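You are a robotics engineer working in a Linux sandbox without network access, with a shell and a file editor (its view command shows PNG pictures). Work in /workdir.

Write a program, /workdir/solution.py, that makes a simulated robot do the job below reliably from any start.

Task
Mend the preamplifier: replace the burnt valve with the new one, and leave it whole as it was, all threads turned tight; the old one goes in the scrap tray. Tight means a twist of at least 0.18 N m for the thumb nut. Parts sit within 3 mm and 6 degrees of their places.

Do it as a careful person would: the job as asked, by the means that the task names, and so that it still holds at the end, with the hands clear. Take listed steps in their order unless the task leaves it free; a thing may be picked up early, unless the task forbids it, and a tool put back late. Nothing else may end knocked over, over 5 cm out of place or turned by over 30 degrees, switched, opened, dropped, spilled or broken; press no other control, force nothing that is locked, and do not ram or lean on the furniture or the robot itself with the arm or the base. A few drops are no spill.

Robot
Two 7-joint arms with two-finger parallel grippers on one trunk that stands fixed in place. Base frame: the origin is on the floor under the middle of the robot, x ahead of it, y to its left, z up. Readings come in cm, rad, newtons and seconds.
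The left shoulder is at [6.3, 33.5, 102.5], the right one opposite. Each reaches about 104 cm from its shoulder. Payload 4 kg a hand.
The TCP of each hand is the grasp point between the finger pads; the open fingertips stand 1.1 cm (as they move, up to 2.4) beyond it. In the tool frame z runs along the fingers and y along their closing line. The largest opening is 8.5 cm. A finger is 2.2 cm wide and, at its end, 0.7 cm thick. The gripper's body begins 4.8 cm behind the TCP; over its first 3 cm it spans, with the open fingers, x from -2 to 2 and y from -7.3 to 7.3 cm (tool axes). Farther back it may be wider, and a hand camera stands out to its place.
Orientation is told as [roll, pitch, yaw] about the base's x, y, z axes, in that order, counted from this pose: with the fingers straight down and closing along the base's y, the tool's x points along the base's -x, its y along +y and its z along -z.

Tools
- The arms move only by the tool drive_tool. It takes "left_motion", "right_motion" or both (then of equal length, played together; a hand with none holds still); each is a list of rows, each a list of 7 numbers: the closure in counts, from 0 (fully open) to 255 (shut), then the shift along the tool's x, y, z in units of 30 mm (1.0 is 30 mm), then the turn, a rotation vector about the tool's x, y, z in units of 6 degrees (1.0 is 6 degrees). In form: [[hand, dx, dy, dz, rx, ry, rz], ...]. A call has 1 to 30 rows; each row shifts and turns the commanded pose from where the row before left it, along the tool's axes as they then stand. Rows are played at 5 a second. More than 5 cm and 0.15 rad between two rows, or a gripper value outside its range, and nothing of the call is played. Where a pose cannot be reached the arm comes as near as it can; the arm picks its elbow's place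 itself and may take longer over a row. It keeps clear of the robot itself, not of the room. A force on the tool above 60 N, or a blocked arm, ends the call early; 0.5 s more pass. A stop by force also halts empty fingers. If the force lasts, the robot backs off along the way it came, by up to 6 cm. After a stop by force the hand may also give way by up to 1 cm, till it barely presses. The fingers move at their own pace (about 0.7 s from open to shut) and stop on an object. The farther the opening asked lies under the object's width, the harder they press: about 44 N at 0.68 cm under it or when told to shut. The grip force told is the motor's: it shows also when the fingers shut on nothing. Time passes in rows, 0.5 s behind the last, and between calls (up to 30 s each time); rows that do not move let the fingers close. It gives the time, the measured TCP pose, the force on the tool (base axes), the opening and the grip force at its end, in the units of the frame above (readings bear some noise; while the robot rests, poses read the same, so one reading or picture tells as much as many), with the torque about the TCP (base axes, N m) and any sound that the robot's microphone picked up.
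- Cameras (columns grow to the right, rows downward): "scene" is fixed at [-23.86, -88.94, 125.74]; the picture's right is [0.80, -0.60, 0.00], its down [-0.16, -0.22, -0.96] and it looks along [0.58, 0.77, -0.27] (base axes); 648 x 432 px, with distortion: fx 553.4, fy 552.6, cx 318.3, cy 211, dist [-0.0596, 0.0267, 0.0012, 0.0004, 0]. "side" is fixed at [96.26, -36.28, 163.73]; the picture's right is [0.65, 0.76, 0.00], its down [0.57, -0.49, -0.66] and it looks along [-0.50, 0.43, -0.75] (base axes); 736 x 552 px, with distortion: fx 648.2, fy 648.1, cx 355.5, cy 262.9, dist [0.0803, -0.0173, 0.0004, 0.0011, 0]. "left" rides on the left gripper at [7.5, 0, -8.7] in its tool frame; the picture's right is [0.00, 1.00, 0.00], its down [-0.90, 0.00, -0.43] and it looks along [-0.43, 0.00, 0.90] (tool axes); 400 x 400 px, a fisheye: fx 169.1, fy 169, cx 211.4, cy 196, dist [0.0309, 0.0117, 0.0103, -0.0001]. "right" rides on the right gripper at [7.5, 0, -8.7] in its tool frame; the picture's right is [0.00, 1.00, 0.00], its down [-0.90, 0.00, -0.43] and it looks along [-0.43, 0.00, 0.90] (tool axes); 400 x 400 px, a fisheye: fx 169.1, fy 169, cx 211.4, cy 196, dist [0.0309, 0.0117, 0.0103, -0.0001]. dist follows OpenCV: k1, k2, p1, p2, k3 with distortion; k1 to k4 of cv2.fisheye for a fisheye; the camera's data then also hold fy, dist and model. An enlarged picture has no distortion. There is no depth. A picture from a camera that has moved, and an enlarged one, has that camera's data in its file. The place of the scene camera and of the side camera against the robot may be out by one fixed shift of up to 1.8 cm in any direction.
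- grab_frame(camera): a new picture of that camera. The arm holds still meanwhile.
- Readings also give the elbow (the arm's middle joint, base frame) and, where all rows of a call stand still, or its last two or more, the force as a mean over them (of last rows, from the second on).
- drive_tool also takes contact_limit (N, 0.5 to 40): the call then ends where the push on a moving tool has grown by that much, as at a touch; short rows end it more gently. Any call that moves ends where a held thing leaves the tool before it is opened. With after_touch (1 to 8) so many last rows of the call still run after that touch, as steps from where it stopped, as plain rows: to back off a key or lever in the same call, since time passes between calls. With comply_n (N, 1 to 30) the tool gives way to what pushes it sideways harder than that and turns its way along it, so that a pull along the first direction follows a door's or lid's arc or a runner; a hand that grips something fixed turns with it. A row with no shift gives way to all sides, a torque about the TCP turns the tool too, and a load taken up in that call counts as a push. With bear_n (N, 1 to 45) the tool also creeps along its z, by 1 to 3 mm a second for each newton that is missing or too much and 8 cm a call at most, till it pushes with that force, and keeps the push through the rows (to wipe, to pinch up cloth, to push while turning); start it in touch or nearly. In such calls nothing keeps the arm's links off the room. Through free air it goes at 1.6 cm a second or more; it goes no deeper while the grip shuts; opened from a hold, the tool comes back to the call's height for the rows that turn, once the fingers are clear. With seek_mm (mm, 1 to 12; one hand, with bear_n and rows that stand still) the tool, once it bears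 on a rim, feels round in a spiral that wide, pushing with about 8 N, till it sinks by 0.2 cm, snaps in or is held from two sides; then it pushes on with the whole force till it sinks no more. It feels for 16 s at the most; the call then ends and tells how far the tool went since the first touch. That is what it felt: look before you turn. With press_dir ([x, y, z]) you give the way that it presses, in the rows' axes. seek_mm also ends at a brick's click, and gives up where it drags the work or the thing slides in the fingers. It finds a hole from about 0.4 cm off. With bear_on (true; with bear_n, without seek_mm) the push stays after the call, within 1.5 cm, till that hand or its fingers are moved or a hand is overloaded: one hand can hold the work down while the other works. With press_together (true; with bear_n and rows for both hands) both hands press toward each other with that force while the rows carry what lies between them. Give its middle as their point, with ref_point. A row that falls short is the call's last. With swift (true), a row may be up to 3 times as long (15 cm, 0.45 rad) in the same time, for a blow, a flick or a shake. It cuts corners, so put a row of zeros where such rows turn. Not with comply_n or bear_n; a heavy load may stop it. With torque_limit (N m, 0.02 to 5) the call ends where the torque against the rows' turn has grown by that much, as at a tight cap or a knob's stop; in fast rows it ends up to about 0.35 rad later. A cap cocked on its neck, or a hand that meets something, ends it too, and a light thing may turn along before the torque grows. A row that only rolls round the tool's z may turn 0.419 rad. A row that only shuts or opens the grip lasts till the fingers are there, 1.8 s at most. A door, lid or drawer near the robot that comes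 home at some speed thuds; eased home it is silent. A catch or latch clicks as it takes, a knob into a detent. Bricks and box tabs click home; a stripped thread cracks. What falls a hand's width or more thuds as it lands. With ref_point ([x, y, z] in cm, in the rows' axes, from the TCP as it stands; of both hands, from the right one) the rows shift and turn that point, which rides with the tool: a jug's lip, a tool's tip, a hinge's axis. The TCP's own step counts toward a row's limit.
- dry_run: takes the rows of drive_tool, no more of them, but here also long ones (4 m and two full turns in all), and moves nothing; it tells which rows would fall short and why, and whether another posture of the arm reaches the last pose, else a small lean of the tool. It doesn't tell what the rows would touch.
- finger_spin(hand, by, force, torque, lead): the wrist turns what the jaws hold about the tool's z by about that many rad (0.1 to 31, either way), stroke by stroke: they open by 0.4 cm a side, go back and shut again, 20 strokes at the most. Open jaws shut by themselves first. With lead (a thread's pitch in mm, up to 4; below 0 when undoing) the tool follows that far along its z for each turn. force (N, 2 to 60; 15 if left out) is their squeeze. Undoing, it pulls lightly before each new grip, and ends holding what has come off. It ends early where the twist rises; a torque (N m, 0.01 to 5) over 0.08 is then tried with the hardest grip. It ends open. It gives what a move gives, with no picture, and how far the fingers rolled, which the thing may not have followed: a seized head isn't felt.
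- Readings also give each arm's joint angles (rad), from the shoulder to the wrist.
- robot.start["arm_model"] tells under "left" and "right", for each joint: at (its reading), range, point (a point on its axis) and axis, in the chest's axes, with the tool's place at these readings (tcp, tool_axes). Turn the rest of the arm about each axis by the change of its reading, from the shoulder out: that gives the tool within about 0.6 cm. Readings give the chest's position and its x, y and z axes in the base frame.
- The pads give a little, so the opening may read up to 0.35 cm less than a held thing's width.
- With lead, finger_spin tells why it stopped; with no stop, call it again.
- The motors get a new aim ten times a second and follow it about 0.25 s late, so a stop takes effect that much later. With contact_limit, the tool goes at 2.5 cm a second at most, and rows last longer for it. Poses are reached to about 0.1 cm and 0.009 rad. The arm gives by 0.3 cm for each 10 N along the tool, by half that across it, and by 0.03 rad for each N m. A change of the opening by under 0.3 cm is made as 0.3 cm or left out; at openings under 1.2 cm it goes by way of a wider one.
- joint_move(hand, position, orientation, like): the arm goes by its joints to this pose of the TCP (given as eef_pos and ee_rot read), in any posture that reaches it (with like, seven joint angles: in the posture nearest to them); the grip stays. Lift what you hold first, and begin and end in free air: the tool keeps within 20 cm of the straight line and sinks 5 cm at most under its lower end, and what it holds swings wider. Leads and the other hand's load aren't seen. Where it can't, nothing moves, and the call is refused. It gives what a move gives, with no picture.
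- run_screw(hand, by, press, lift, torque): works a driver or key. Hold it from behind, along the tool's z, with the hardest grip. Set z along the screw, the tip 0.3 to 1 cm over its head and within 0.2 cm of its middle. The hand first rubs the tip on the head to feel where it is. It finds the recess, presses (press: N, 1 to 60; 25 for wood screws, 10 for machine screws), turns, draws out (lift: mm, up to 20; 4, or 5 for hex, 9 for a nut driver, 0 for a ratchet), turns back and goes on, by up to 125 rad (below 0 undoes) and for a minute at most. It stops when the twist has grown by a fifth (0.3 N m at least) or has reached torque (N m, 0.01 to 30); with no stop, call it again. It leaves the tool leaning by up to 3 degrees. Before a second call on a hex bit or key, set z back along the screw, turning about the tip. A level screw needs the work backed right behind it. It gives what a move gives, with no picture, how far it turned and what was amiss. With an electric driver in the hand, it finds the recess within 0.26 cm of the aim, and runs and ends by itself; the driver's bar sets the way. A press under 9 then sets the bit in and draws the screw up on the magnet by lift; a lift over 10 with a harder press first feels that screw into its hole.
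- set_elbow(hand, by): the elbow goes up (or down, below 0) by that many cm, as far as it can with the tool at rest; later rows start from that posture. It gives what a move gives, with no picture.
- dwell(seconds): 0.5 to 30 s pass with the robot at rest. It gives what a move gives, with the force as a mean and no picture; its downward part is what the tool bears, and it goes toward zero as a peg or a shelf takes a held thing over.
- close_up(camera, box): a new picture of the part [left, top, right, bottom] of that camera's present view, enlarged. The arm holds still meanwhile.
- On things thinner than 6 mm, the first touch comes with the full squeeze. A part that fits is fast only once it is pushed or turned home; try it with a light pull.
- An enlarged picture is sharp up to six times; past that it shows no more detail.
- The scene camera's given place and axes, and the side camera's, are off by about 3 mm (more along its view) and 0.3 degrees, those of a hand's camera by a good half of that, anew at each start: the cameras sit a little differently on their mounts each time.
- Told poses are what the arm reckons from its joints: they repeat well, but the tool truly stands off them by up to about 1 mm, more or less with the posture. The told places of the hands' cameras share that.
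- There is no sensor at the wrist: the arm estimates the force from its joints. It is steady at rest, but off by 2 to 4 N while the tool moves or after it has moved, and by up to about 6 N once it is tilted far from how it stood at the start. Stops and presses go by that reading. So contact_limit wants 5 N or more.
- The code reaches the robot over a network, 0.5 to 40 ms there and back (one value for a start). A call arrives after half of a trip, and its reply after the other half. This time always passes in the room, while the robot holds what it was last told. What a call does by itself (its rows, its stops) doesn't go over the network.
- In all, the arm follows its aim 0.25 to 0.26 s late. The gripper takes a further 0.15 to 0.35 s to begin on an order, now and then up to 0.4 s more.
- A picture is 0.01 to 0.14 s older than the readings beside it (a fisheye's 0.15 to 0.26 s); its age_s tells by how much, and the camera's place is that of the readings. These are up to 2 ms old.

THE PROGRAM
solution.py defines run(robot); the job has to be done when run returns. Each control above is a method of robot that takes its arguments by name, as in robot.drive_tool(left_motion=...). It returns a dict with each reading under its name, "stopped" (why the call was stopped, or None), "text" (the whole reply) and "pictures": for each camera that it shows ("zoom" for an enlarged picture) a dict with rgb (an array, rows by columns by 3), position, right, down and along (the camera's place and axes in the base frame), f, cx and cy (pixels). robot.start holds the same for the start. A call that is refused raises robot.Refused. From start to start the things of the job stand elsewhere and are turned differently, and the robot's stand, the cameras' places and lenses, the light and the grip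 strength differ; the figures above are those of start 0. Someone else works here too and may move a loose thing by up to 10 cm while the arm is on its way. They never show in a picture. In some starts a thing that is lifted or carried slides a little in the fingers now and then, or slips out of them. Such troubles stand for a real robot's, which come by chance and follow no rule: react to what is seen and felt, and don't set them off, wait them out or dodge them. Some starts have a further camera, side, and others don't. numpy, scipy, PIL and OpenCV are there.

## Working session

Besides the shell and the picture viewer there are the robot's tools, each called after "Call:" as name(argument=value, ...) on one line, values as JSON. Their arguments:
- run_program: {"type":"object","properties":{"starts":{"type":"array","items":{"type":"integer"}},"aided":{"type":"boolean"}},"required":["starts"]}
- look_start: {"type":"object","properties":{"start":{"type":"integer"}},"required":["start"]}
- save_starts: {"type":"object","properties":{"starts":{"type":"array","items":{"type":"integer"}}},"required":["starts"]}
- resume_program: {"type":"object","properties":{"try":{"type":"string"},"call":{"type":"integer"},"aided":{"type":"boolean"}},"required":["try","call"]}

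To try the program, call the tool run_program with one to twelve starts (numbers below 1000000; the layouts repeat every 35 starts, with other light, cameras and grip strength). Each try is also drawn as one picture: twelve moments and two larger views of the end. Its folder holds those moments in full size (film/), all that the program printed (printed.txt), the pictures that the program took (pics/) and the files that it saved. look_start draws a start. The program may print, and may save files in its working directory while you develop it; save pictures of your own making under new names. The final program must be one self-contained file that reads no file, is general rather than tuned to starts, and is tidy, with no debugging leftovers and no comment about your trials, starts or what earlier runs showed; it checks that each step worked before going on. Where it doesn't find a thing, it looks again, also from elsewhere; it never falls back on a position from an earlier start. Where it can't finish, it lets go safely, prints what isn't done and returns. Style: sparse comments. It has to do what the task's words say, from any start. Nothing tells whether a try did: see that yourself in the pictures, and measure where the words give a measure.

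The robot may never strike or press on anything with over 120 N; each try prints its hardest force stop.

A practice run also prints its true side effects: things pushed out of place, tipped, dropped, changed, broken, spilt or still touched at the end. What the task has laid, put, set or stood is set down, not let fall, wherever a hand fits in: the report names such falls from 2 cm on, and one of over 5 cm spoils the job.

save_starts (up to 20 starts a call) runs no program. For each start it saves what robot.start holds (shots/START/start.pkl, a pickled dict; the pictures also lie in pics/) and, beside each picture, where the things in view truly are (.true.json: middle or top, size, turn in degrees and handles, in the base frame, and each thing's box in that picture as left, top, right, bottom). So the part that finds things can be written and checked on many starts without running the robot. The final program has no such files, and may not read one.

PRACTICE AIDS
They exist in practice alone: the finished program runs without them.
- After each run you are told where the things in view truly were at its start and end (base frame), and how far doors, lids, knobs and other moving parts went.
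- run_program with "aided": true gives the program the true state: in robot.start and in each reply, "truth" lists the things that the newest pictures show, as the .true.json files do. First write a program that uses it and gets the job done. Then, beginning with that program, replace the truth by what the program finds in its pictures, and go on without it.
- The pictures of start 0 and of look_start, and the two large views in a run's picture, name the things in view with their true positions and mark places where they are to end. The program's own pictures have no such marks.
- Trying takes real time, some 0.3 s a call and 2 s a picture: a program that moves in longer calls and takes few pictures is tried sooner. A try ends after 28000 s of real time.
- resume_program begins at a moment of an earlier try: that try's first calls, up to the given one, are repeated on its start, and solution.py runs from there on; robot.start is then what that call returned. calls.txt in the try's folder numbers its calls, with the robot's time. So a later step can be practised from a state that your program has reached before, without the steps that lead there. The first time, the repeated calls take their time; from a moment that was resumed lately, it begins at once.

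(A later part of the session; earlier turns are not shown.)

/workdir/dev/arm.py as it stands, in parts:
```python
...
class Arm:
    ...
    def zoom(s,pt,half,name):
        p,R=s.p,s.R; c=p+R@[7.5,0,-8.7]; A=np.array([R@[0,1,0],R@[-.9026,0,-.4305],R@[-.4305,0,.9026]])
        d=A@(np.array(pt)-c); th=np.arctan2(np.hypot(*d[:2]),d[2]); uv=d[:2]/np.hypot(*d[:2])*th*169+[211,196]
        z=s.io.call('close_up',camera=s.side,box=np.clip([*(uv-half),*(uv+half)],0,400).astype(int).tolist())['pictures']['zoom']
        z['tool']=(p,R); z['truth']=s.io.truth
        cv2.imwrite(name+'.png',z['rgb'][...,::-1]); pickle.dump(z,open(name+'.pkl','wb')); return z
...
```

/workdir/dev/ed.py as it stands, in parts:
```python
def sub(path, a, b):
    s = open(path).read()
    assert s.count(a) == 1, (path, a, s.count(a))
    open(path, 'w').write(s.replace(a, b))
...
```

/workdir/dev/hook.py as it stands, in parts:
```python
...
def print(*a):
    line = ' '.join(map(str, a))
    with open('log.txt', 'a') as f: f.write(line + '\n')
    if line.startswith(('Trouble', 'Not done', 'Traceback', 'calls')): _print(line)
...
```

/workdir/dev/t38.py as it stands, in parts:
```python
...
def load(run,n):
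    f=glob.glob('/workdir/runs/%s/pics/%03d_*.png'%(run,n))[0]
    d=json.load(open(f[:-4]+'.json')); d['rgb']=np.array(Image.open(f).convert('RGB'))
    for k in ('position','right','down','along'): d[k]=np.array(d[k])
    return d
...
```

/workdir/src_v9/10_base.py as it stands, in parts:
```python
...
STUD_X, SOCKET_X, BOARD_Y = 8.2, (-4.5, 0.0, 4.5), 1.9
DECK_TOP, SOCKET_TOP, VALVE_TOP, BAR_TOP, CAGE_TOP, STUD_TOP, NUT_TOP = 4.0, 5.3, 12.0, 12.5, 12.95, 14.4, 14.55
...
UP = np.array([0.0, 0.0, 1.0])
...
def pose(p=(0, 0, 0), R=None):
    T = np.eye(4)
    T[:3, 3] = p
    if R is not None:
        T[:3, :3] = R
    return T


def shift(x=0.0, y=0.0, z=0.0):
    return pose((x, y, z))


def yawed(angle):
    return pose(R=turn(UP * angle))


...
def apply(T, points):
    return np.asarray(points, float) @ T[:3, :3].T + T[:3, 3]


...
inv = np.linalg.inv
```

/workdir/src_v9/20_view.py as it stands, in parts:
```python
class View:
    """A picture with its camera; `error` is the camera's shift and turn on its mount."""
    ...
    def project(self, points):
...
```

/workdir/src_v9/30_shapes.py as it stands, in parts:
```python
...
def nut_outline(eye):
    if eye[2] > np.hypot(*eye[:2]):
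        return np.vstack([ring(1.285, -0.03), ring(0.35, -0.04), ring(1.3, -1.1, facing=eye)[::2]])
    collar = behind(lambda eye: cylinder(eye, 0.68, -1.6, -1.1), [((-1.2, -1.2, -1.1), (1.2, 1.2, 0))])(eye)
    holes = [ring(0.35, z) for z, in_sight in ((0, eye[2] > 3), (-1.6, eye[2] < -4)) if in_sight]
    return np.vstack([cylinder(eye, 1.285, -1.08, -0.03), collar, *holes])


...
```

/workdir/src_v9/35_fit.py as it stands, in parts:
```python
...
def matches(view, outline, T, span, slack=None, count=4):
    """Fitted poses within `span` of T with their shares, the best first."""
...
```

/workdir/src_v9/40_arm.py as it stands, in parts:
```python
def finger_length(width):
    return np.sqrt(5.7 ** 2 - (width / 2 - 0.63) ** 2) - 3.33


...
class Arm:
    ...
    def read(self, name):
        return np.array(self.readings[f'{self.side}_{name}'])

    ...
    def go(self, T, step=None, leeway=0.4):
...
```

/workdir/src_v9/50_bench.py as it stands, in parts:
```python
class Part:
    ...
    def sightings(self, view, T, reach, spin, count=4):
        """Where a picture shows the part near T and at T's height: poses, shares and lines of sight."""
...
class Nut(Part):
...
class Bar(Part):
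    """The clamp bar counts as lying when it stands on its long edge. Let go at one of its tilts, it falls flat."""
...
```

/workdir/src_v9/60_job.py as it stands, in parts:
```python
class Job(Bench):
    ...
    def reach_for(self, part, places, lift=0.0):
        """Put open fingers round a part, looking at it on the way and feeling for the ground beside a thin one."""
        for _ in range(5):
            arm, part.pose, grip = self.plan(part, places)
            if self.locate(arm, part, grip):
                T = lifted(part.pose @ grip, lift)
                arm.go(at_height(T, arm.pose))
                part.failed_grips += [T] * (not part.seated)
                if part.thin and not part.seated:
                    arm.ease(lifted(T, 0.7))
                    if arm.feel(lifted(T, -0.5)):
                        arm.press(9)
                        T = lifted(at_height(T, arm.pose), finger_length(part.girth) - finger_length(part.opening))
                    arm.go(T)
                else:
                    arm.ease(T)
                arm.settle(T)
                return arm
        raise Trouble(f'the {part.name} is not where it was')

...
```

View /workdir/dev/v.png

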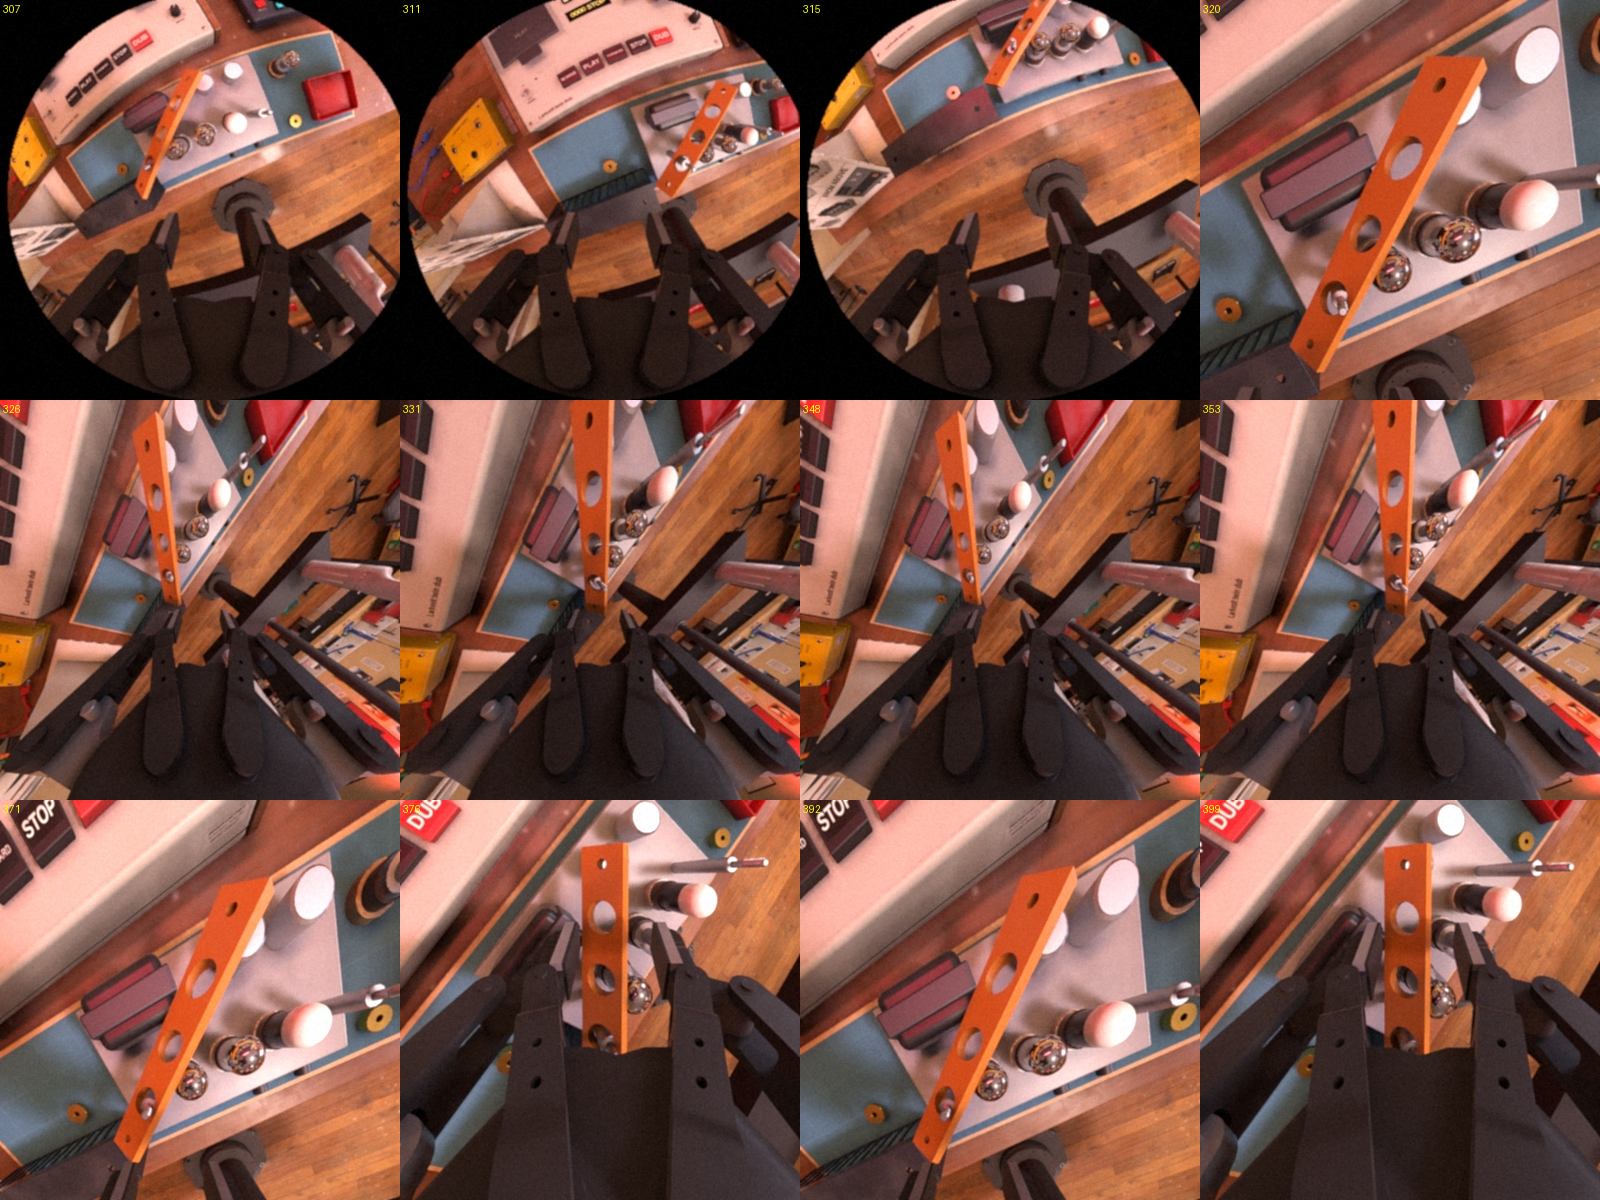

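```bash
cd /workdir && ls shots/2 shots/2/pics && python3 -c "
import json,glob
d=json.load(open(glob.glob('shots/2/pics/*scene*.true.json')[0])); print(json.dumps(d)[:1200])"; ls runs | tail -60 | tr '\n' ' '
```

```text
shots/2:
pics
start.pkl

shots/2/pics:
000_left.json
000_left.png
000_left.true.json
000_right.json
000_right.png
000_right.true.json
000_scene.json
000_scene.png
000_scene.true.json
000_side.json
000_side.png
000_side.true.json
{"time_s": 0.0, "things": [{"name": "preamplifier chassis", "centre": [61.9, 13.9, 84.1], "size": [24.0, 16.2, 14.4], "yaw": -92.0, "tilt": 0, "foot_top_z": [76.9, 91.3], "box": [233, 184, 327, 248]}, {"name": "valve cage", "centre": [60.0, 14.0, 85.4], "size": [21.0, 5.6, 9.0], "yaw": -92.0, "tilt": 0, "foot_top_z": [80.9, 89.8], "box": [233, 188, 320, 232]}, {"name": "valve", "centre": [60.1, 18.5, 85.0], "size": [3.1, 3.1, 7.8], "yaw": -92.0, "tilt": 0, "foot_top_z": [81.1, 88.9], "box": [256, 209, 269, 221]}, {"name": "valve", "centre": [60.0, 14.0, 85.0], "size": [3.1, 3.1, 7.8], "yaw": -92.0, "tilt": 0, "foot_top_z": [81.1, 88.9], "box": [273, 210, 286, 222]}, {"name": "valve", "centre": [65.7, -3.8, 80.9], "size": [3.1, 3.1, 7.8], "yaw": -92.0, "tilt": 0, "foot_top_z": [77.0, 84.8], "box": [340, 196, 352, 218]}, {"name": "thumb nut", "centre": [60.3, 22.2, 90.6], "size": [2.6, 2.6, 1.6], "yaw": -92.0, "tilt": 0, "foot_top_z": [89.8, 91.4], "box": [238, 188, 249, 199]}, {"name": "thumb nut", "centre": [59.6, 5.8, 90.6], "size": [2.6, 2.6, 1.6], "yaw": -92.0, "tilt": 0, "foot_top_z": [89.8, 91.4], "box": [305, 192, 315, 202]}, {"name": "burnt valve", "centre": [59.8, 9.5, 85.0
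047_start0 048_start805 048_start806 048_start807 048_start808 048_start809 048_start810 048_start811 048_start812 048_start813 048_start814 048_start815 048_start816 049_start817 049_start818 049_start819 049_start820 049_start821 049_start822 049_start823 049_start824 049_start825 049_start826 049_start827 049_start828 050_start821 050_start823 051_start821 052_start821 053_start823 054_start829 054_start830 054_start831 054_start832 054_start833 054_start834 054_start835 054_start836 054_start837 054_start838 054_start839 054_start840 055_start841 055_start843 055_start846 055_start849 055_start852 055_start858 056_start877 056_start878 056_start879 056_start881 056_start882 056_start883 056_start885 056_start886 056_start889 056_start890 056_start893 056_start897 
```

```bash
cd /workdir && cat > dev/t40.py <<'EOF'
from t38 import *
import pickle, os
def truth(start):
    for f in sorted(glob.glob('/workdir/shots/%d/pics/*.true.json'%(start%35))):
        for t in json.load(open(f))['things']:
            if t['name']=='valve cage': return pose((*t['centre'][:2],t['foot_top_z'][0]-4.0))@yawed(np.radians(t['yaw']))
out={}
for d in sorted(glob.glob('/workdir/runs/04[89]_*')+glob.glob('/workdir/runs/05[46]_*')):
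    run=os.path.basename(d); start=int(run.split('start')[1]); amp=truth(start)
    if amp is None: print(run,'no truth'); continue
    ns=sorted(int(os.path.basename(f).split('_')[0]) for f in glob.glob(d+'/pics/*zoom.png'))[1:23]
    pics=[load(run,n) for n in ns]; pairs=[]
    for a,b in zip(pics[::2],pics[1::2]):
        if np.allclose(a['position'],b['position'],atol=0.05): pairs+= [a,b]
        else: break
    groups=[]
    for g in (pairs[:10],pairs[10:20]):
        if len(g)<10: continue
        seen=[]
        for i,p in enumerate(g):
            k=i%2; nut=Nut('l',(-STUD_X,STUD_X)[k],()); nut.pose=amp@nut.home
            view=View(p); T,share,_=next(nut.sightings(view,nut.pose,0.9,0))
            q={a:b for a,b in p.items() if a!='rgb'}; q['rgb']=None
            if share>0.5: seen.append((q,k,view.project(T[:3,3]),share))
        groups.append(seen)
    out[run]=(amp,groups)
pickle.dump(out,open('/workdir/dev/cal.pkl','wb'))
EOF
cat > dev/t41.py <<'EOF'
from t38 import *
import pickle
data=pickle.load(open('/workdir/dev/cal.pkl','rb'))
def solve(seen,amp,height=None):
    def misses(x):
        places = x[6:].reshape(2, 3)
        angles = [(View(picture, x[:6]).project(places[k]) - pixel) / picture['f'] for picture, k, pixel,_ in seen]
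        way = places[1] - places[0]
        return np.r_[np.ravel(angles) / 0.0015, x[:3] / 0.15, x[3:6] / 0.0025,
                     (np.linalg.norm(way) - 2 * STUD_X) / 0.02, way[2] / 0.02, 0 if height is None else (places[:,2].mean()-height)/0.02]
    guess = np.r_[np.zeros(6),apply(amp,(-STUD_X,0,NUT_TOP)),apply(amp,(STUD_X,0,NUT_TOP))]
    return least_squares(misses, guess, loss='soft_l1', x_scale='jac')
rows=[]
for run,(amp,groups) in data.items():
    fits=[solve(g,amp) for g in groups]
    hs=[f.x[6:].reshape(2,3)[:,2].mean()-NUT_TOP-amp[2,3] for f in fits]
    xy=[f.x[6:].reshape(2,3)[:,:2].mean(0) for f in fits]
    print(run,amp[2,3].round(2),np.round(hs,2),[len(g) for g in groups],np.round(xy[0]-xy[-1],2),np.round([f.x[2] for f in fits],2))
    if len(hs)==2: rows.append(hs)
rows=np.array(rows); print(len(rows),rows.mean(0),rows.std(0),rows.mean(1).std(),(rows[:,0]-rows[:,1]).std())
EOF
cd dev && time python3 t40.py && python3 t41.py
```

```text
048_start805 76.9 [0.06 0.08] [10, 10] [ 0.13 -0.08] [-0.05 -0.28]
048_start806 76.9 [ 0.02 -0.02] [9, 10] [ 0.03 -0.05] [0.13 0.13]
048_start807 76.9 [0.05 0.13] [10, 9] [-0.04  0.11] [ 0.27 -0.18]
048_start808 76.9 [0.] [9] [0. 0.] [0.15]
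048_start809 76.9 [0.12 0.04] [10, 9] [ 0.05 -0.14] [-0.26 -0.06]
048_start810 76.9 [-0.02  0.02] [10, 9] [-0.17 -0.03] [-0.09 -0.11]
048_start811 76.9 [ 0.06 -0.04] [10, 9] [ 0.   -0.11] [ 0.08 -0.13]
048_start812 76.9 [ 0.01 -0.14] [10, 9] [-0.19  0.1 ] [0.12 0.08]
048_start813 76.9 [0.   0.05] [10, 8] [ 0.12 -0.12] [-0.42 -0.13]
048_start814 76.9 [-0.01  0.19] [9, 9] [ 0.35 -0.03] [-0.25 -0.1 ]
048_start815 76.9 [-0.02 -0.02] [9, 10] [-0.01  0.11] [-0.05 -0.02]
048_start816 76.9 [-0.01  0.2 ] [10, 10] [ 0.23 -0.04] [ 0.09 -0.53]
049_start817 76.9 [0.01 0.08] [9, 10] [0.06 0.08] [0.23 0.1 ]
049_start818 76.9 [-0.13] [10] [0. 0.] [-0.13]
049_start819 76.9 [0.05 0.04] [8, 10] [-0.1   0.05] [0.18 0.34]
049_start820 76.9 [-0.02] [9] [0. 0.] [0.17]
049_start821 76.9 [0.05] [10] [0. 0.] [0.38]
049_start822 76.9 [-0.    0.02] [10, 9] [ 0.1  -0.05] [-0.17  0.08]
049_start823 76.9 [ 0.01 -0.08] [10, 8] [-0.02 -0.05] [-0.22  0.14]
049_start824 76.9 [ 0.01 -0.12] [10, 8] [-0.03 -0.05] [-0.36 -0.26]
049_start825 76.9 [ 0.05 -0.04] [10, 9] [ 0.07 -0.12] [ 0.24 -0.29]
049_start826 76.9 [ 0.05 -0.08] [10, 10] [-0.08 -0.07] [-0.02 -0.35]
049_start827 76.9 [-0.02  0.09] [8, 10] [0.03 0.03] [0.33 0.08]
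049_start828 76.9 [0.06 0.03] [10, 10] [ 0.09 -0.14] [-0.08 -0.05]
054_start829 76.9 [-0.05 -0.1 ] [10, 9] [ 0.01 -0.04] [ 0.08 -0.29]
054_start830 76.9 [0.01] [10] [0. 0.] [0.14]
054_start831 76.9 [0.04 0.04] [8, 10] [-0.09  0.06] [-0.12  0.25]
054_start832 76.9 [0.02] [10] [0. 0.] [-0.15]
054_start833 76.9 [ 0.01 -0.  ] [10, 10] [ 0.03 -0.15] [0.21 0.06]
054_start834 76.9 [-0.03 -0.02] [8, 10] [-0.06 -0.  ] [-0.09  0.16]
054_start835 76.9 [ 0.01 -0.11] [10, 9] [ 0.02 -0.15] [ 0.25 -0.41]
054_start836 76.9 [0.07 0.06] [10, 9] [ 0.1  -0.07] [-0.13 -0.07]
054_start837 76.9 [ 0.03 -0.02] [10, 9] [-0.04  0.  ] [ 0.22 -0.  ]
054_start838 76.9 [ 0.19 -0.  ] [9, 10] [ 0.2 -0. ] [-0.05  0.57]
054_start839 76.9 [ 0.02 -0.  ] [10, 8] [ 0.04 -0.01] [0.13 0.18]
054_start840 76.9 [ 0.03 -0.03] [10, 10] [-0.05 -0.2 ] [ 0.33 -0.04]
056_start877 76.9 [ 0.04 -0.19] [10, 9] [0.15 0.01] [ 0.08 -0.11]
056_start878 76.9 [0.03] [9] [0. 0.] [0.03]
056_start879 76.9 [0.03 0.07] [10, 9] [0.11 0.04] [-0.15 -0.01]
056_start881 76.9 [ 0.09 -0.04] [10, 9] [0.07 0.01] [-0.08  0.3 ]
056_start882 76.9 [ 0.   -0.11] [10, 9] [-0.05  0.1 ] [-0.32 -0.13]
056_start883 76.9 [-0.02  0.  ] [10, 9] [-0.04  0.09] [ 0.4  -0.17]
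056_start885 76.9 [-0.03  0.04] [10, 10] [0.07 0.05] [-0.39 -0.18]
056_start886 76.9 [-0.05  0.01] [9, 9] [-0.08  0.09] [-0.48  0.34]
056_start889 76.9 [-0.06  0.02] [8, 10] [ 0.12 -0.05] [ 0.65 -0.08]
056_start890 76.9 [-0.04] [9] [0. 0.] [0.04]
056_start893 76.9 [0.07 0.01] [10, 8] [0.06 0.05] [0.22 0.12]
056_start897 76.9 [0.07 0.09] [8, 10] [-0.   -0.04] [-0.1   0.13]
40 [0.02314319 0.00426459] [0.04719777 0.08165191] 0.04748110218603349 0.09365632645322847
real	1m13.404s
user	1m9.575s
sys	0m1.311s
```

```bash
cd /workdir && cat > dev/t42.py <<'EOF'
from t38 import *
import pickle
data=pickle.load(open('/workdir/dev/cal.pkl','rb'))
def solve(seen,amp,height=None):
    def misses(x):
        places = x[6:].reshape(2, 3)
        angles = [(View(picture, x[:6]).project(places[k]) - pixel) / picture['f'] for picture, k, pixel,_ in seen]
        way = places[1] - places[0]
        return np.r_[np.ravel(angles) / 0.0015, x[:3] / 0.15, x[3:6] / 0.0025,
                     (np.linalg.norm(way) - 2 * STUD_X) / 0.02, way[2] / 0.02, 0 if height is None else (places[:,2].mean()-height)/0.03]
    guess = np.r_[np.zeros(6),apply(amp,(-STUD_X,0,NUT_TOP)),apply(amp,(STUD_X,0,NUT_TOP))]
    return least_squares(misses, guess, loss='soft_l1', x_scale='jac')
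rows=[]
for run,(amp,groups) in data.items():
    if len(groups)<2: continue
    a=solve(groups[0],amp); h=a.x[6:].reshape(2,3)[:,2].mean(); b0=solve(groups[1],amp); b=solve(groups[1],amp,h)
    P=lambda f:f.x[6:].reshape(2,3).mean(0)
    rows.append([*(P(a)-P(b0)),*(P(a)-P(b)),np.median(abs(b0.fun)),np.median(abs(b.fun)),P(b)[2]-NUT_TOP-76.9])
rows=np.array(rows); print(np.round(rows.std(0),3)); print(np.round(abs(rows).max(0),3))
run='056_start877'; amp,groups=data[run]
a=solve(groups[0],amp); err=a.x[:6]
for name,b in (('old',solve(groups[1],amp)),('new',solve(groups[1],amp,a.x[6:].reshape(2,3)[:,2].mean()))):
    left,right=b.x[6:].reshape(2,3)
    A=pose((left + right) / 2 - NUT_TOP * UP) @ yawed(np.arctan2(*(right - left)[1::-1]))
    A[:2,3]=a.x[6:].reshape(2,3).mean(0)[:2]
    pts=[]
    for n,x in ((971,-8.2),(972,8.2)):
        v=View(load(run,n),err); T=A@shift(x,0,STUD_TOP)
        f,s=matches(v,stud_outline,T,(0.3,0.3,0,0,0,0),(0.3,0.3,0.01,0,0,0))[0]; pts.append(f[:3,3])
    A[:2,3]=(pts[0]+pts[1])[:2]/2
    bar=Bar()
    for p,q in ((879,885),(937,943),(992,998)):
        bar.pose=A@bar.home; sights=[]
        for n in (p,q):
            v=View(load(run,n),err)
            T,share,ray=next(bar.sightings(v,bar.pose,1.0,0.1)); bar.pose=T; sights.append((T[:3,3],ray))
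        (first,steep),(second,slant)=sights
        climb=(first - second) @ (slant - steep) / (np.sum((slant - steep) ** 2) + 0.01)
        T=shift(*climb * slant[:2], climb * (abs(climb) > 0.2)) @ bar.pose
        print(name,round(A[2,3],2),'climb',round(climb,2),np.round((T-A@bar.home)[:3,3],2))
EOF
cd dev && python3 t42.py
```

```text
[0.103 0.082 0.094 0.101 0.083 0.021 0.218 0.273 0.04 ]
[0.346 0.203 0.229 0.333 0.205 0.068 1.376 1.802 0.125]
old 76.71 climb 0.27 [ 0.13 -0.05  0.27]
old 76.71 climb 0.27 [ 0.13 -0.11  0.27]
old 76.71 climb 0.3 [ 0.14 -0.11  0.3 ]
new 76.87 climb 0.11 [ 0.04 -0.04  0.  ]
new 76.87 climb 0.11 [ 0.04 -0.1   0.  ]
new 76.87 climb 0.13 [ 0.05 -0.09 -0.  ]
```

```bash
cd /workdir/dev && cat > t43.py <<'EOF'
exec(open('t42.py').read().split('rows=[]')[0])
for run,(amp,groups) in data.items():
    a=solve(groups[0],amp); h=a.x[6:].reshape(2,3)[:,2].mean()
    for i,g in enumerate(groups):
        b0=solve(g,amp); b=solve(g,amp,h)
        if np.median(abs(b.fun))>0.7:
            print(run,i,np.median(abs(b0.fun)).round(2),np.median(abs(b.fun)).round(2),np.round(b.x[:6],3)); print('  ',np.round(b.fun,1)); print('  ',[round(s[3],2) for s in g])
EOF
python3 t43.py
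```

```text
048_start814 1 1.03 1.15 [ 0.134  0.206  0.045 -0.025  0.003 -0.001]
   [ 12.   -1.2  -1.1   1.   -1.2  -1.5   6.7  26.5   0.1   5.7   0.9  -0.4
  -7.4   3.7 -17.3 -11.5   0.2   0.1   0.9   1.4   0.3  -9.9   1.3  -0.3
   0.5  -0.2   0.2]
   [np.float64(0.89), np.float64(0.93), np.float64(0.94), np.float64(0.82), np.float64(0.97), np.float64(0.51), np.float64(0.85), np.float64(0.85), np.float64(0.75)]
048_start816 1 1.38 1.8 [ 0.36   0.338 -0.405 -0.018  0.012  0.   ]
   [ 1.8  0.3 -6.5  0.8  2.5  0.6 -2.  -2.4  3.2 11.  -0.   1.6  1.2 -0.2
 -4.3  0.  -8.3 -4.2 -0.7 -0.3  2.4  2.3 -2.7 -7.3  5.   0.1  1.   0.2
  0.4]
   [np.float64(0.9), np.float64(0.94), np.float64(0.65), np.float64(0.9), np.float64(0.92), np.float64(0.97), np.float64(0.5), np.float64(0.85), np.float64(0.9), np.float64(0.76)]
```

```bash
cd /workdir/dev && cat > t44.py <<'EOF'
from t38 import *
import pickle, os
from PIL import ImageDraw
data=pickle.load(open('/workdir/dev/cal.pkl','rb'))
W=Image.new('RGB',(1500,1200))
for r,run in enumerate(('048_start814','048_start816')):
    amp=data[run][0]; print(open('/workdir/runs/%s/printed.txt'%run).read()[:150])
    ns=sorted(int(os.path.basename(f).split('_')[0]) for f in glob.glob('/workdir/runs/'+run+'/pics/*zoom.png'))[11:21]
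    for i,n in enumerate(ns):
        p=load(run,n); nut=Nut('l',(-STUD_X,STUD_X)[i%2],()); nut.pose=amp@nut.home; v=View(p)
        T,share,_=next(nut.sightings(v,nut.pose,0.9,0))
        im=Image.fromarray(p['rgb']); d=ImageDraw.Draw(im)
        for P,c in ((nut.pose,(255,0,0)),(T,(0,255,0))):
            for x,y in v.project(apply(P,nut_outline(apply(inv(P),v.eye))[:,0])): d.ellipse((x-2,y-2,x+2,y+2),fill=c)
        d.text((3,3),'%d %.2f'%(n,share),fill=(255,255,0))
        W.paste(im.resize((300,300)),((i%5)*300,(r*2+i//5)*300))
W.save('v.png')
EOF
python3 t44.py
```

```text
Done: find the amplifier.
Trouble: the left nut left the fingers.
Done: take off the left nut.
Done: take off the right nut.
Done: take off the cage.

Done: find the amplifier.
Done: take off the left nut.
Done: take off the right nut.
Done: take off the cage.
Done: take off the clamp bar.
Done: find
```

View /workdir/dev/v.png

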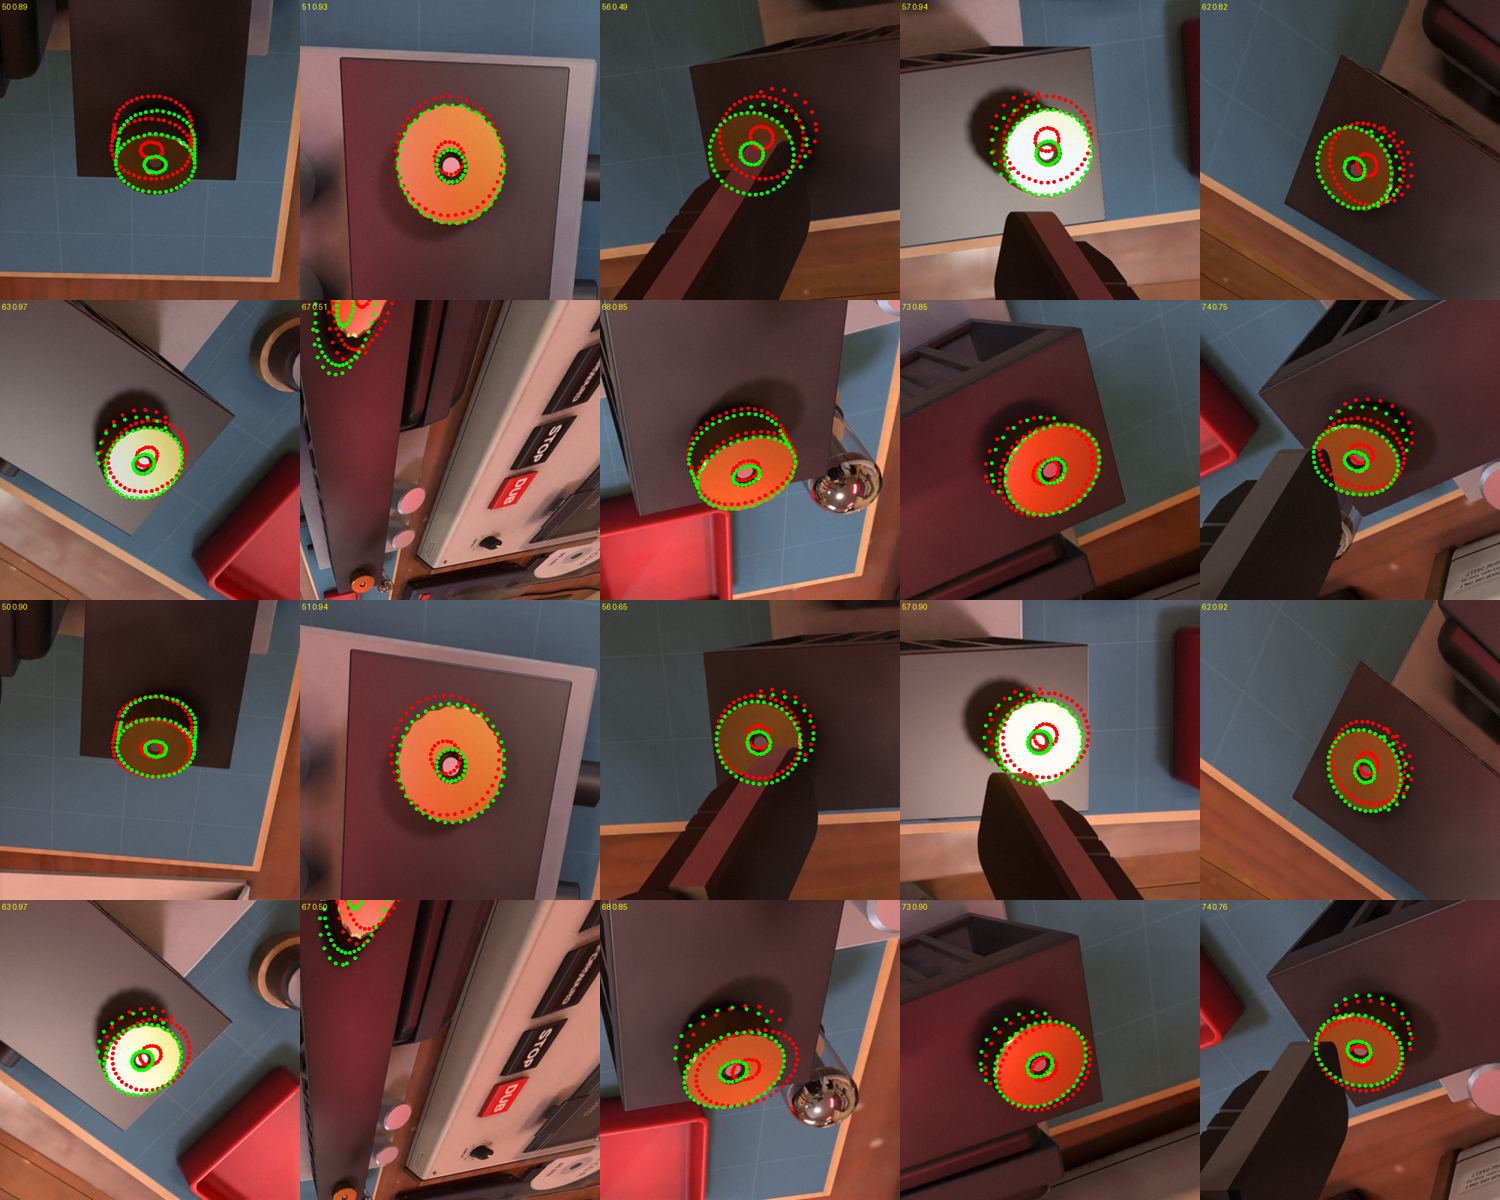

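```bash
cd /workdir/dev && cat > t45.py <<'EOF'
exec(open('t42.py').read().split('rows=[]')[0])
for name,keep in (('0.5',lambda s:True),('inside',lambda s:(abs(s[2]-200)<160).all()),('0.6',lambda s:s[3]>0.6)):
    rows=[]
    for run,(amp,groups) in data.items():
        groups=[[s for s in g if keep(s)] for g in groups]
        a=solve(groups[0],amp); P=lambda f:f.x[6:].reshape(2,3).mean(0)
        b=solve(groups[-1],amp,P(a)[2]); b0=solve(groups[-1],amp)
        rows.append([*(P(a)-P(b)),np.median(abs(a.fun)),np.median(abs(b.fun)),P(a)[2]-NUT_TOP-76.9,P(b0)[2]-NUT_TOP-76.9,P(b)[2]-NUT_TOP-76.9,abs(b.x[3:6]).max(),10-min(map(len,groups))])
    rows=np.array(rows); print(name,np.round(rows.std(0),3)); print('   ',np.round(abs(rows).max(0),3))
EOF
python3 t45.py
```

```text
0.5 [0.093 0.076 0.019 0.079 0.255 0.05  0.078 0.044 0.004 0.677]
    [0.333 0.205 0.068 0.502 1.802 0.188 0.202 0.129 0.025 2.   ]
inside [0.083 0.078 0.019 0.079 0.079 0.05  0.066 0.044 0.001 0.672]
    [0.207 0.205 0.068 0.502 0.511 0.188 0.189 0.129 0.006 2.   ]
0.6 [0.083 0.078 0.019 0.075 0.078 0.05  0.066 0.043 0.001 0.559]
    [0.207 0.206 0.068 0.502 0.452 0.188 0.189 0.128 0.005 2.   ]
```

```bash
cd /workdir && cat build.sh dev/hook.py dev/ed.py
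```

```text
#!/bin/bash
# build.sh            -> dev build;  build.sh final -> clean build;  build.sh RUN CALL -> dev build that replays a log
cd /workdir
if [ "$1" = final ]; then cat src/*.py > solution.py
else cat src/*.py dev/hook.py > solution.py
  [ -n "$2" ] && sed -i "s#^_REPLAY = None#_REPLAY = ('/workdir/runs/$1/log.pkl', $2)#" solution.py
  [ -n "$LIMIT" ] && sed -i "s#^_LIMIT = 9e99#_LIMIT = $(( $(date +%s) + 60 * $LIMIT ))#" solution.py
  [ -n "$FAULTS" ] && sed -i "s#^_FAULTS = {}#_FAULTS = $FAULTS#" solution.py
fi
python -m py_compile solution.py && wc -l solution.py


# ---- development only ----
import pickle as _pk, os as _os, traceback as _tb, time as _time
_REPLAY = None
_LIMIT = 9e99
_FAULTS = {}
_log, _sheet, _G = [], [], {'truth': None, 'n': 0, 'job': None}
_print = print
def print(*a):
    line = ' '.join(map(str, a))
    with open('log.txt', 'a') as f: f.write(line + '\n')
    if line.startswith(('Trouble', 'Not done', 'Traceback', 'calls')): _print(line)
def _show(T): return '%s y%.2f t%.1f,%.1f' % (np.round(T[:3, 3], 2).tolist(), np.degrees(yaw_of(T)), *np.degrees(T[:2, 2]))
def _pack(r):
    r = dict(r)
    if r.get('pictures'): r['pictures'] = {k: {**p, 'rgb': cv2.imencode('.png', p['rgb'])[1]} for k, p in r['pictures'].items()}
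    return r
def _unpack(r):
    r = dict(r)
    if r.get('pictures'): r['pictures'] = {k: {**p, 'rgb': cv2.imdecode(p['rgb'], 1)} for k, p in r['pictures'].items()}
    return r
class _Rec:
    def __init__(s, robot):
        s.robot, s.Refused, s.old = robot, robot.Refused, []
        s.start = robot.start
        if _REPLAY:
            s.old = _pk.load(open(_REPLAY[0], 'rb'))[:_REPLAY[1] + 1]; s.start = _unpack(s.old[0][2])
        _log.append(('start', {}, _pack(s.start))); _G['truth'] = s.start.get('truth')
    def fault(s, name, k):
        """Open the fingers on the way, now and then, to practise the recovery."""
        job = _G['job']; arm = job and job.arm
        if not (_FAULTS and name == 'drive_tool' and arm and arm.load) or len(k) > 1: return
        key = [a for a in _FAULTS if a in arm.load.name]; rows = k[arm.side + '_motion']
        rng = _G.setdefault('rng', np.random.default_rng(int(1000 * abs(s.start['left_eef_pos'][0] + 7 * s.start['right_eef_pos'][1])) + _FAULTS.get('seed', 0)))
        if not key or len(rows) < 4 or _G.get(arm.load.name, 0) >= _FAULTS[key[0]][1] or rng.random() > _FAULTS[key[0]][0] * len(rows) / 20: return
        _G[arm.load.name] = _G.get(arm.load.name, 0) + 1; i = int(rng.integers(1, len(rows)))
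        wide = int(255 * (1 - arm.load.opening / FULL_OPENING))
        s.robot.drive_tool(**{arm.side + '_motion': rows[:i] + [[wide, *row[1:]] for row in rows[i:i + 3]]})
        r = s.robot.drive_tool(**{arm.side + '_motion': [[255] + [0] * 6] * 3})
        print('Trouble INJECTED', arm.load.name, 'at', np.round(apply(inv(job.amp), r[arm.side + '_eef_pos']), 1))
        return {**r, 'stopped': 'injected drop'}
    def __getattr__(s, name):
        def call(**k):
            n = _G['n'] = len(_log)
            if _time.time() > _LIMIT: raise SystemError('dev time limit')
            if n < len(s.old):
                if s.old[n][0] != name: print('!! replay differs', n, name, s.old[n][0])
                r = _unpack(s.old[n][2])
            else:
                r = s.fault(name, k) or getattr(s.robot, name)(**k)
            _log.append((name, k, _pack(r)))
            if r.get('truth'): _G['truth'] = r['truth']
            h = k.get('hand') or ('left' if 'left_motion' in k else 'right' if 'right_motion' in k else None)
            if h:
                o = {a: b for a, b in k.items() if a in ('contact_limit', 'bear_n', 'seek_mm', 'by')}
                print('   #%d %s %s n%d %s p%s w%.2f F%s q%s' % (n, h[0], name[:5], len(k.get(h + '_motion', [])), o or '', r[h + '_eef_pos'], r[h + '_gripper_width'], r[h + '_force'], np.round(r[h + '_joint angles'], 1).tolist()),
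                      *['%s=%s' % (a, r[a]) for a in ('stopped', 'heard', 'fingers rolled') if r.get(a)])
            return r
        return call
_matches = matches
def matches(v, outline, T, span, slack=None, count=4):
    m = _matches(v, outline, T, span, slack, count)
    import sys
    who = sys._getframe(1).f_code.co_name; F, share = m[0]
    if who == 'sightings':
        fr = sys._getframe(2)
        while fr.f_code.co_name.startswith('<'): fr = fr.f_back
        who = fr.f_code.co_name + ':' + fr.f_back.f_code.co_name
    job = _G['job']; P = F @ job.arm.load.in_hand if who == 'sight_load' else F
    near = ''
    ts = [t for t in (_G['truth'] or []) if 'foot_top_z' in t]
    if who in ('fit_amplifier', 'sight_target'):
        ts = [t for t in ts if t['name'] == 'preamplifier chassis']
        if ts:
            A = shift(*ts[0]['centre'][:2], ts[0]['foot_top_z'][0]) @ yawed(np.radians(ts[0]['yaw'])) @ shift(y=-1.9)
            near = 'inA ' + _show(inv(A) @ P)
    elif ts:
        t = min(ts, key=lambda t: np.linalg.norm(np.r_[t['centre'][:2], t['foot_top_z'][1]] - P[:3, 3]))
        near = '%s err%s tilt%s' % (t['name'], np.round(P[:3, 3] - np.r_[t['centre'][:2], t['foot_top_z'][1]], 2).tolist(), t['tilt'])
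    print('  fit #%d %s %s share %s moved %s | %s' % (_G['n'], who, _show(P), [round(float(s), 2) for _, s in m[:3]], _show(inv(T) @ F), near))
    im = v.rgb[..., ::-1].copy(); mk = v.mask(); im[mk < .5] = im[mk < .5] // 2 + np.uint8((60, 0, 60))
    for p in trace(v, outline, F)[0]:
        if np.abs(p).max() < 5000: cv2.circle(im, (int(p[0] * 16), int(p[1] * 16)), 12, (0, 255, 0), -1, cv2.LINE_AA, 4)
    cv2.putText(im, '%d %s %.2f' % (_G['n'], who, share), (3, 16), 0, .6, (0, 255, 255), 1)
    cv2.imwrite('fit_%04d%s.jpg' % (_G['n'], ('_%d' % len(_sheet)) * who.endswith('hunt')), im, [cv2.IMWRITE_JPEG_QUALITY, 92])
    _sheet.append(dict(n=_G['n'], who=who, error=job.arm.error if job.arm else None, cover=v.cover, T=T, F=F, P=P, share=share, span=span, slack=slack,
                       load=job.arm and job.arm.load and job.arm.load.name, in_hand=job.arm and job.arm.load and job.arm.load.in_hand, tool=job.arm and job.arm.pose))
    return m
_init = Bench.__init__
def _i(self, robot): _G['job'] = self; _init(self, robot)
Bench.__init__ = _i
_cal = Bench.calibrate
def _c(self, arm): _cal(self, arm); print('  CAL', arm.side, np.round(arm.error[:3], 3), np.round(arm.error[3:], 4), _show(self.amp))
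Bench.calibrate = _c
_loc = Bench.locate
def _l(self, arm, part, grip):
    b = part.pose; r = _loc(self, arm, part, grip)
    ts = [t for t in (_G['truth'] or []) if 'foot_top_z' in t]; e = ''
    if ts:
        t = min(ts, key=lambda t: np.linalg.norm(np.r_[t['centre'][:2], t['foot_top_z'][1]] - part.pose[:3, 3]))
        e = '%s err%s' % (t['name'], np.round(part.pose[:3, 3] - np.r_[t['centre'][:2], t['foot_top_z'][1]], 2).tolist())
    print('  LOC #%d' % _G['n'], part.name, r, _show(part.pose), 'by', np.round((part.pose - b)[:3, 3], 2).tolist(), e); return r
Bench.locate = _l
_bs = Bench.bar_sightings
def _b(self, bar, middle):
    n0 = len(_log); got = False
    for T in _bs(self, bar, middle):
        ts = [t for t in (_G['truth'] or []) if t['name'] == 'clamp bar']; got = True
        print('  BAR #%d' % _G['n'], _show(inv(self.amp) @ T @ shift(z=-0.4)), 'pitch %.0f' % np.degrees(np.arcsin(T[2, 0])), ts and (np.round(apply(inv(self.amp), ts[0]['centre']), 1).tolist(), ts[0]['tilt']))
        yield T
    ts = [t for t in (_G['truth'] or []) if t['name'] == 'clamp bar']
    print('  BAR none', n0, ts and (np.round(apply(inv(self.amp), ts[0]['centre']), 1).tolist(), ts[0]['tilt']))
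Bench.bar_sightings = _b
_cs = Bench.cage_sightings
def _cg(self, cage, middle):
    r = _cs(self, cage, middle); ts = [t for t in (_G['truth'] or []) if t['name'] == 'valve cage']
    print('Trouble CAGE #%d' % _G['n'], [(_show(inv(self.amp) @ T @ shift(z=-4.475))) for T in r], ts and (np.round(apply(inv(self.amp), ts[0]['centre']), 1).tolist(), ts[0]['tilt']))
    return r
Bench.cage_sightings = _cg
_look = Arm.look
def _lk(self, camera=None):
    v = _look(self, camera); _sheet.append(dict(n=_G['n'], who='look', error=self.error, cover=v.cover)); return v
Arm.look = _lk
_steps = Job.steps
def _s(self):
    rng = np.random.default_rng(int(1000 * abs(self.arms[0].readings['left_eef_pos'][0])) + _FAULTS.get('seed', 0))
    def wrong(part):
        if rng.random() < _FAULTS.get('move', 0):
            a, d = rng.uniform(0, 2 * np.pi), rng.uniform(3, 10)
            part.pose = shift(d * np.cos(a), d * np.sin(a)) @ part.pose
            print('Trouble MOVED', part.name, np.round(apply(inv(self.amp), part.pose[:3, 3]), 1))
    for st in _steps(self):
        if 'move' in _FAULTS:
            if st[0].startswith('put back'): yield 'move', wrong, st[2]
            if st[0].startswith('plug'): yield 'move', wrong, self.new
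            if st[0].endswith('tray'): yield 'move', wrong, self.tray
        yield st
        if st[0] == 'take off the cage' and 'cageloop' in _FAULTS:
            for _ in range(_FAULTS['cageloop']):
                yield 'loop on', self.refit, self.cage
                yield 'loop off', self.put_aside, self.cage
            return
        if st[0] == 'take off the clamp bar':
            for _ in range(_FAULTS.get('loop', 0)):
                yield 'loop on', self.refit, self.bar
                yield 'loop off', self.put_aside, self.bar
Job.steps = _s
_run = run
def run(robot):
    t = _time.time(); rec = _Rec(robot)
    if any(np.allclose(robot.start['pictures']['left']['position'], p, atol=0.02) for p in _FAULTS.get('skip', ())): _FAULTS.clear()
    try: _run(rec)
    except Exception: print(_tb.format_exc())
    _pk.dump(_log, open('log.pkl', 'wb')); _pk.dump(_sheet, open('fits.pkl', 'wb'))
    print('calls', len(_log), 'real', round(_time.time() - t), 'began', _time.strftime('%H:%M:%S', _time.gmtime(t)))
def sub(path, a, b):
    s = open(path).read()
    assert s.count(a) == 1, (path, a, s.count(a))
    open(path, 'w').write(s.replace(a, b))
def between(path, a, b, new):
    s = open(path).read()
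    assert s.count(a) == 1, (path, a, s.count(a))
    i = s.index(a); j = s.index(b, i) if b else len(s)
    open(path, 'w').write(s[:i] + new + s[j:])
B, J, A, S, F, V, Z, D = ['/workdir/src/%s.py' % n for n in '50_bench 60_job 40_arm 30_shapes 35_fit 20_view 10_base 45_board'.split()]
```

```bash
cd /workdir && python3 - <<'EOF'
exec(open('dev/ed.py').read())
sub(J,"""finger_length(part.girth) - finger_length(part.opening))
                    arm.go(T)
""","""finger_length(part.girth) - finger_length(part.opening))
                    elif part is self.bar and not (part.flat or part.lying):
                        T = arm.pose
                    arm.go(T)
""")
EOF
LIMIT=7 ./build.sh
```

```text
1705 solution.py
```

Call:
run_program(starts=[897], aided=true)

```text
start 897: the program ran to its end; ended at 337 s after 124 calls; force stops 0; side effects: valve nut0 is still touched; picture: runs/057_start897/film.png
truly, at the start (base frame, cm): preamplifier chassis middle [67.0, -4.5, 84.1], turned -92.0 degrees; valve cage middle [65.1, -4.5, 85.4], turned -92.0 degrees; valve middle [65.3, 0.0, 85.0], turned -92.0 degrees; valve middle [65.1, -4.5, 85.0], turned -92.0 degrees; valve middle [70.9, -22.2, 80.9], turned -92.0 degrees; thumb nut middle [65.4, 3.7, 90.6], turned -92.0 degrees; thumb nut middle [64.8, -12.7, 90.6], turned -92.0 degrees; burnt valve middle [65.0, -9.0, 85.0], turned -92.0 degrees; scrap tray top [62.5, -31.6, 77.3], turned -92.0 degrees; scrap tray middle [62.5, -31.6, 78.4], turned -92.0 degrees
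truly, at the end (base frame, cm): preamplifier chassis middle [67.0, -4.5, 84.1], turned -92.0 degrees; valve cage middle [65.1, -4.5, 85.4], turned -92.0 degrees; valve middle [65.3, 0.0, 85.0], turned -92.0 degrees; valve middle [65.1, -4.5, 85.0], turned -92.0 degrees; valve middle [70.9, -22.2, 80.9], turned -92.0 degrees; thumb nut middle [67.0, 15.0, 79.2], turned -121.0 degrees; thumb nut middle [64.8, -12.7, 90.6], turned -92.0 degrees; burnt valve middle [65.0, -9.0, 85.0], turned -92.0 degrees; scrap tray top [62.5, -31.6, 77.3], turned -92.0 degrees; cassette deck rewind button middle [84.5, 13.5, 82.6], slid to -0.0 (shut 0.0, open 0.2); cassette deck play button middle [84.5, 9.5, 82.6], slid to -0.0 (shut 0.0, open 0.2); cassette deck power switch middle [85.9, 21.0, 83.5], turned to 0.0 degrees (shut 0.0, open 50.0); cassette deck forward button middle [84.5, 5.5, 82.6], slid to -0.0 (shut 0.0, open 0.2); preamplifier service board middle [67.0, -4.5, 77.1], turned -92.0 degrees; battery drawer middle [73.2, 2.5, 63.8], slid to 0.0 (shut 0.0, open 33.6); cassette deck stop button middle [84.5, 1.5, 82.6], slid to -0.0 (shut 0.0, open 0.2)
truly, parts that move: cassette deck dub button slides from 0 (shut) to 2 (open) mm: -0 at the start, -0 to -0 on the way, -0 at the end; cassette deck input knob turns from 0 (shut) to 270 (open) degrees: 162 at the start, 162 to 162 on the way, 162 at the end; cassette deck stop button slides from 0 (shut) to 2 (open) mm: -0 at the start, -0 to -0 on the way, -0 at the end; cassette deck forward button slides from 0 (shut) to 2 (open) mm: -0 at the start, -0 to -0 on the way, -0 at the end; cassette deck play button slides from 0 (shut) to 2 (open) mm: -0 at the start, -0 to -0 on the way, -0 at the end; disc writer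 write button slides from 0 (shut) to 2 (open) mm: -0 at the start, -0 to -0 on the way, -0 at the end; cassette deck rewind button slides from 0 (shut) to 2 (open) mm: -0 at the start, -0 to -0 on the way, -0 at the end; cassette deck power switch turns from 0 (shut) to 50 (open) degrees: 0 at the start, 0 to 0 on the way, 0 at the end
Traceback (most recent call last):
  File "solution.py", line 1702, in run
    try: _run(rec)
         ~~~~^^^^^
  File "solution.py", line 1544, in run
    while steps and job.persist(*steps[0][1:]):
                    ~~~~~~~~~~~^^^^^^^^^^^^^^^
  File "solution.py", line 1510, in persist
    step(*arguments)
    ~~~~^^^^^^^^^^^^
  File "solution.py", line 1405, in put_aside
    self.set_down(part, self.parking(part))
    ~~~~~~~~~~~~~^^^^^^^^^^^^^^^^^^^^^^^^^^
  File "solution.py", line 1329, in set_down
    self.hover(goal, 1.5)
    ~~~~~~~~~~^^^^^^^^^^^
  File "solution.py", line 1307, in hover
    self.sight_load()
    ~~~~~~~~~~~~~~~^^
  File "solution.py", line 1074, in sight_load
    view = arm.close_up(moved(part.outline, part.in_hand), arm.pose, 0.8, of_load=True)
  File "solution.py", line 600, in close_up
    return self.view(self.call('close_up', camera=self.side, box=box)['pictures']['zoom'], of_load)
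                     ~~~~~~~~~^^^^^^^^^^^^^^^^^^^^^^^^^^^^^^^^^^^^^^^
  File "solution.py", line 474, in call
    self.call('dwell', seconds=0.5)
    ~~~~~~~~~^^^^^^^^^^^^^^^^^^^^^^
  File "solution.py", line 477, in call
    reply = getattr(self.robot, control)(**arguments)
  File "solution.py", line 1595, in call
    if _time.time() > _LIMIT: raise SystemError('dev time limit')
                              ^^^^^^^^^^^^^^^^^^^^^^^^^^^^^^^^^^^
SystemError: dev time limit

calls 125 real 337 began 04:16:48
```

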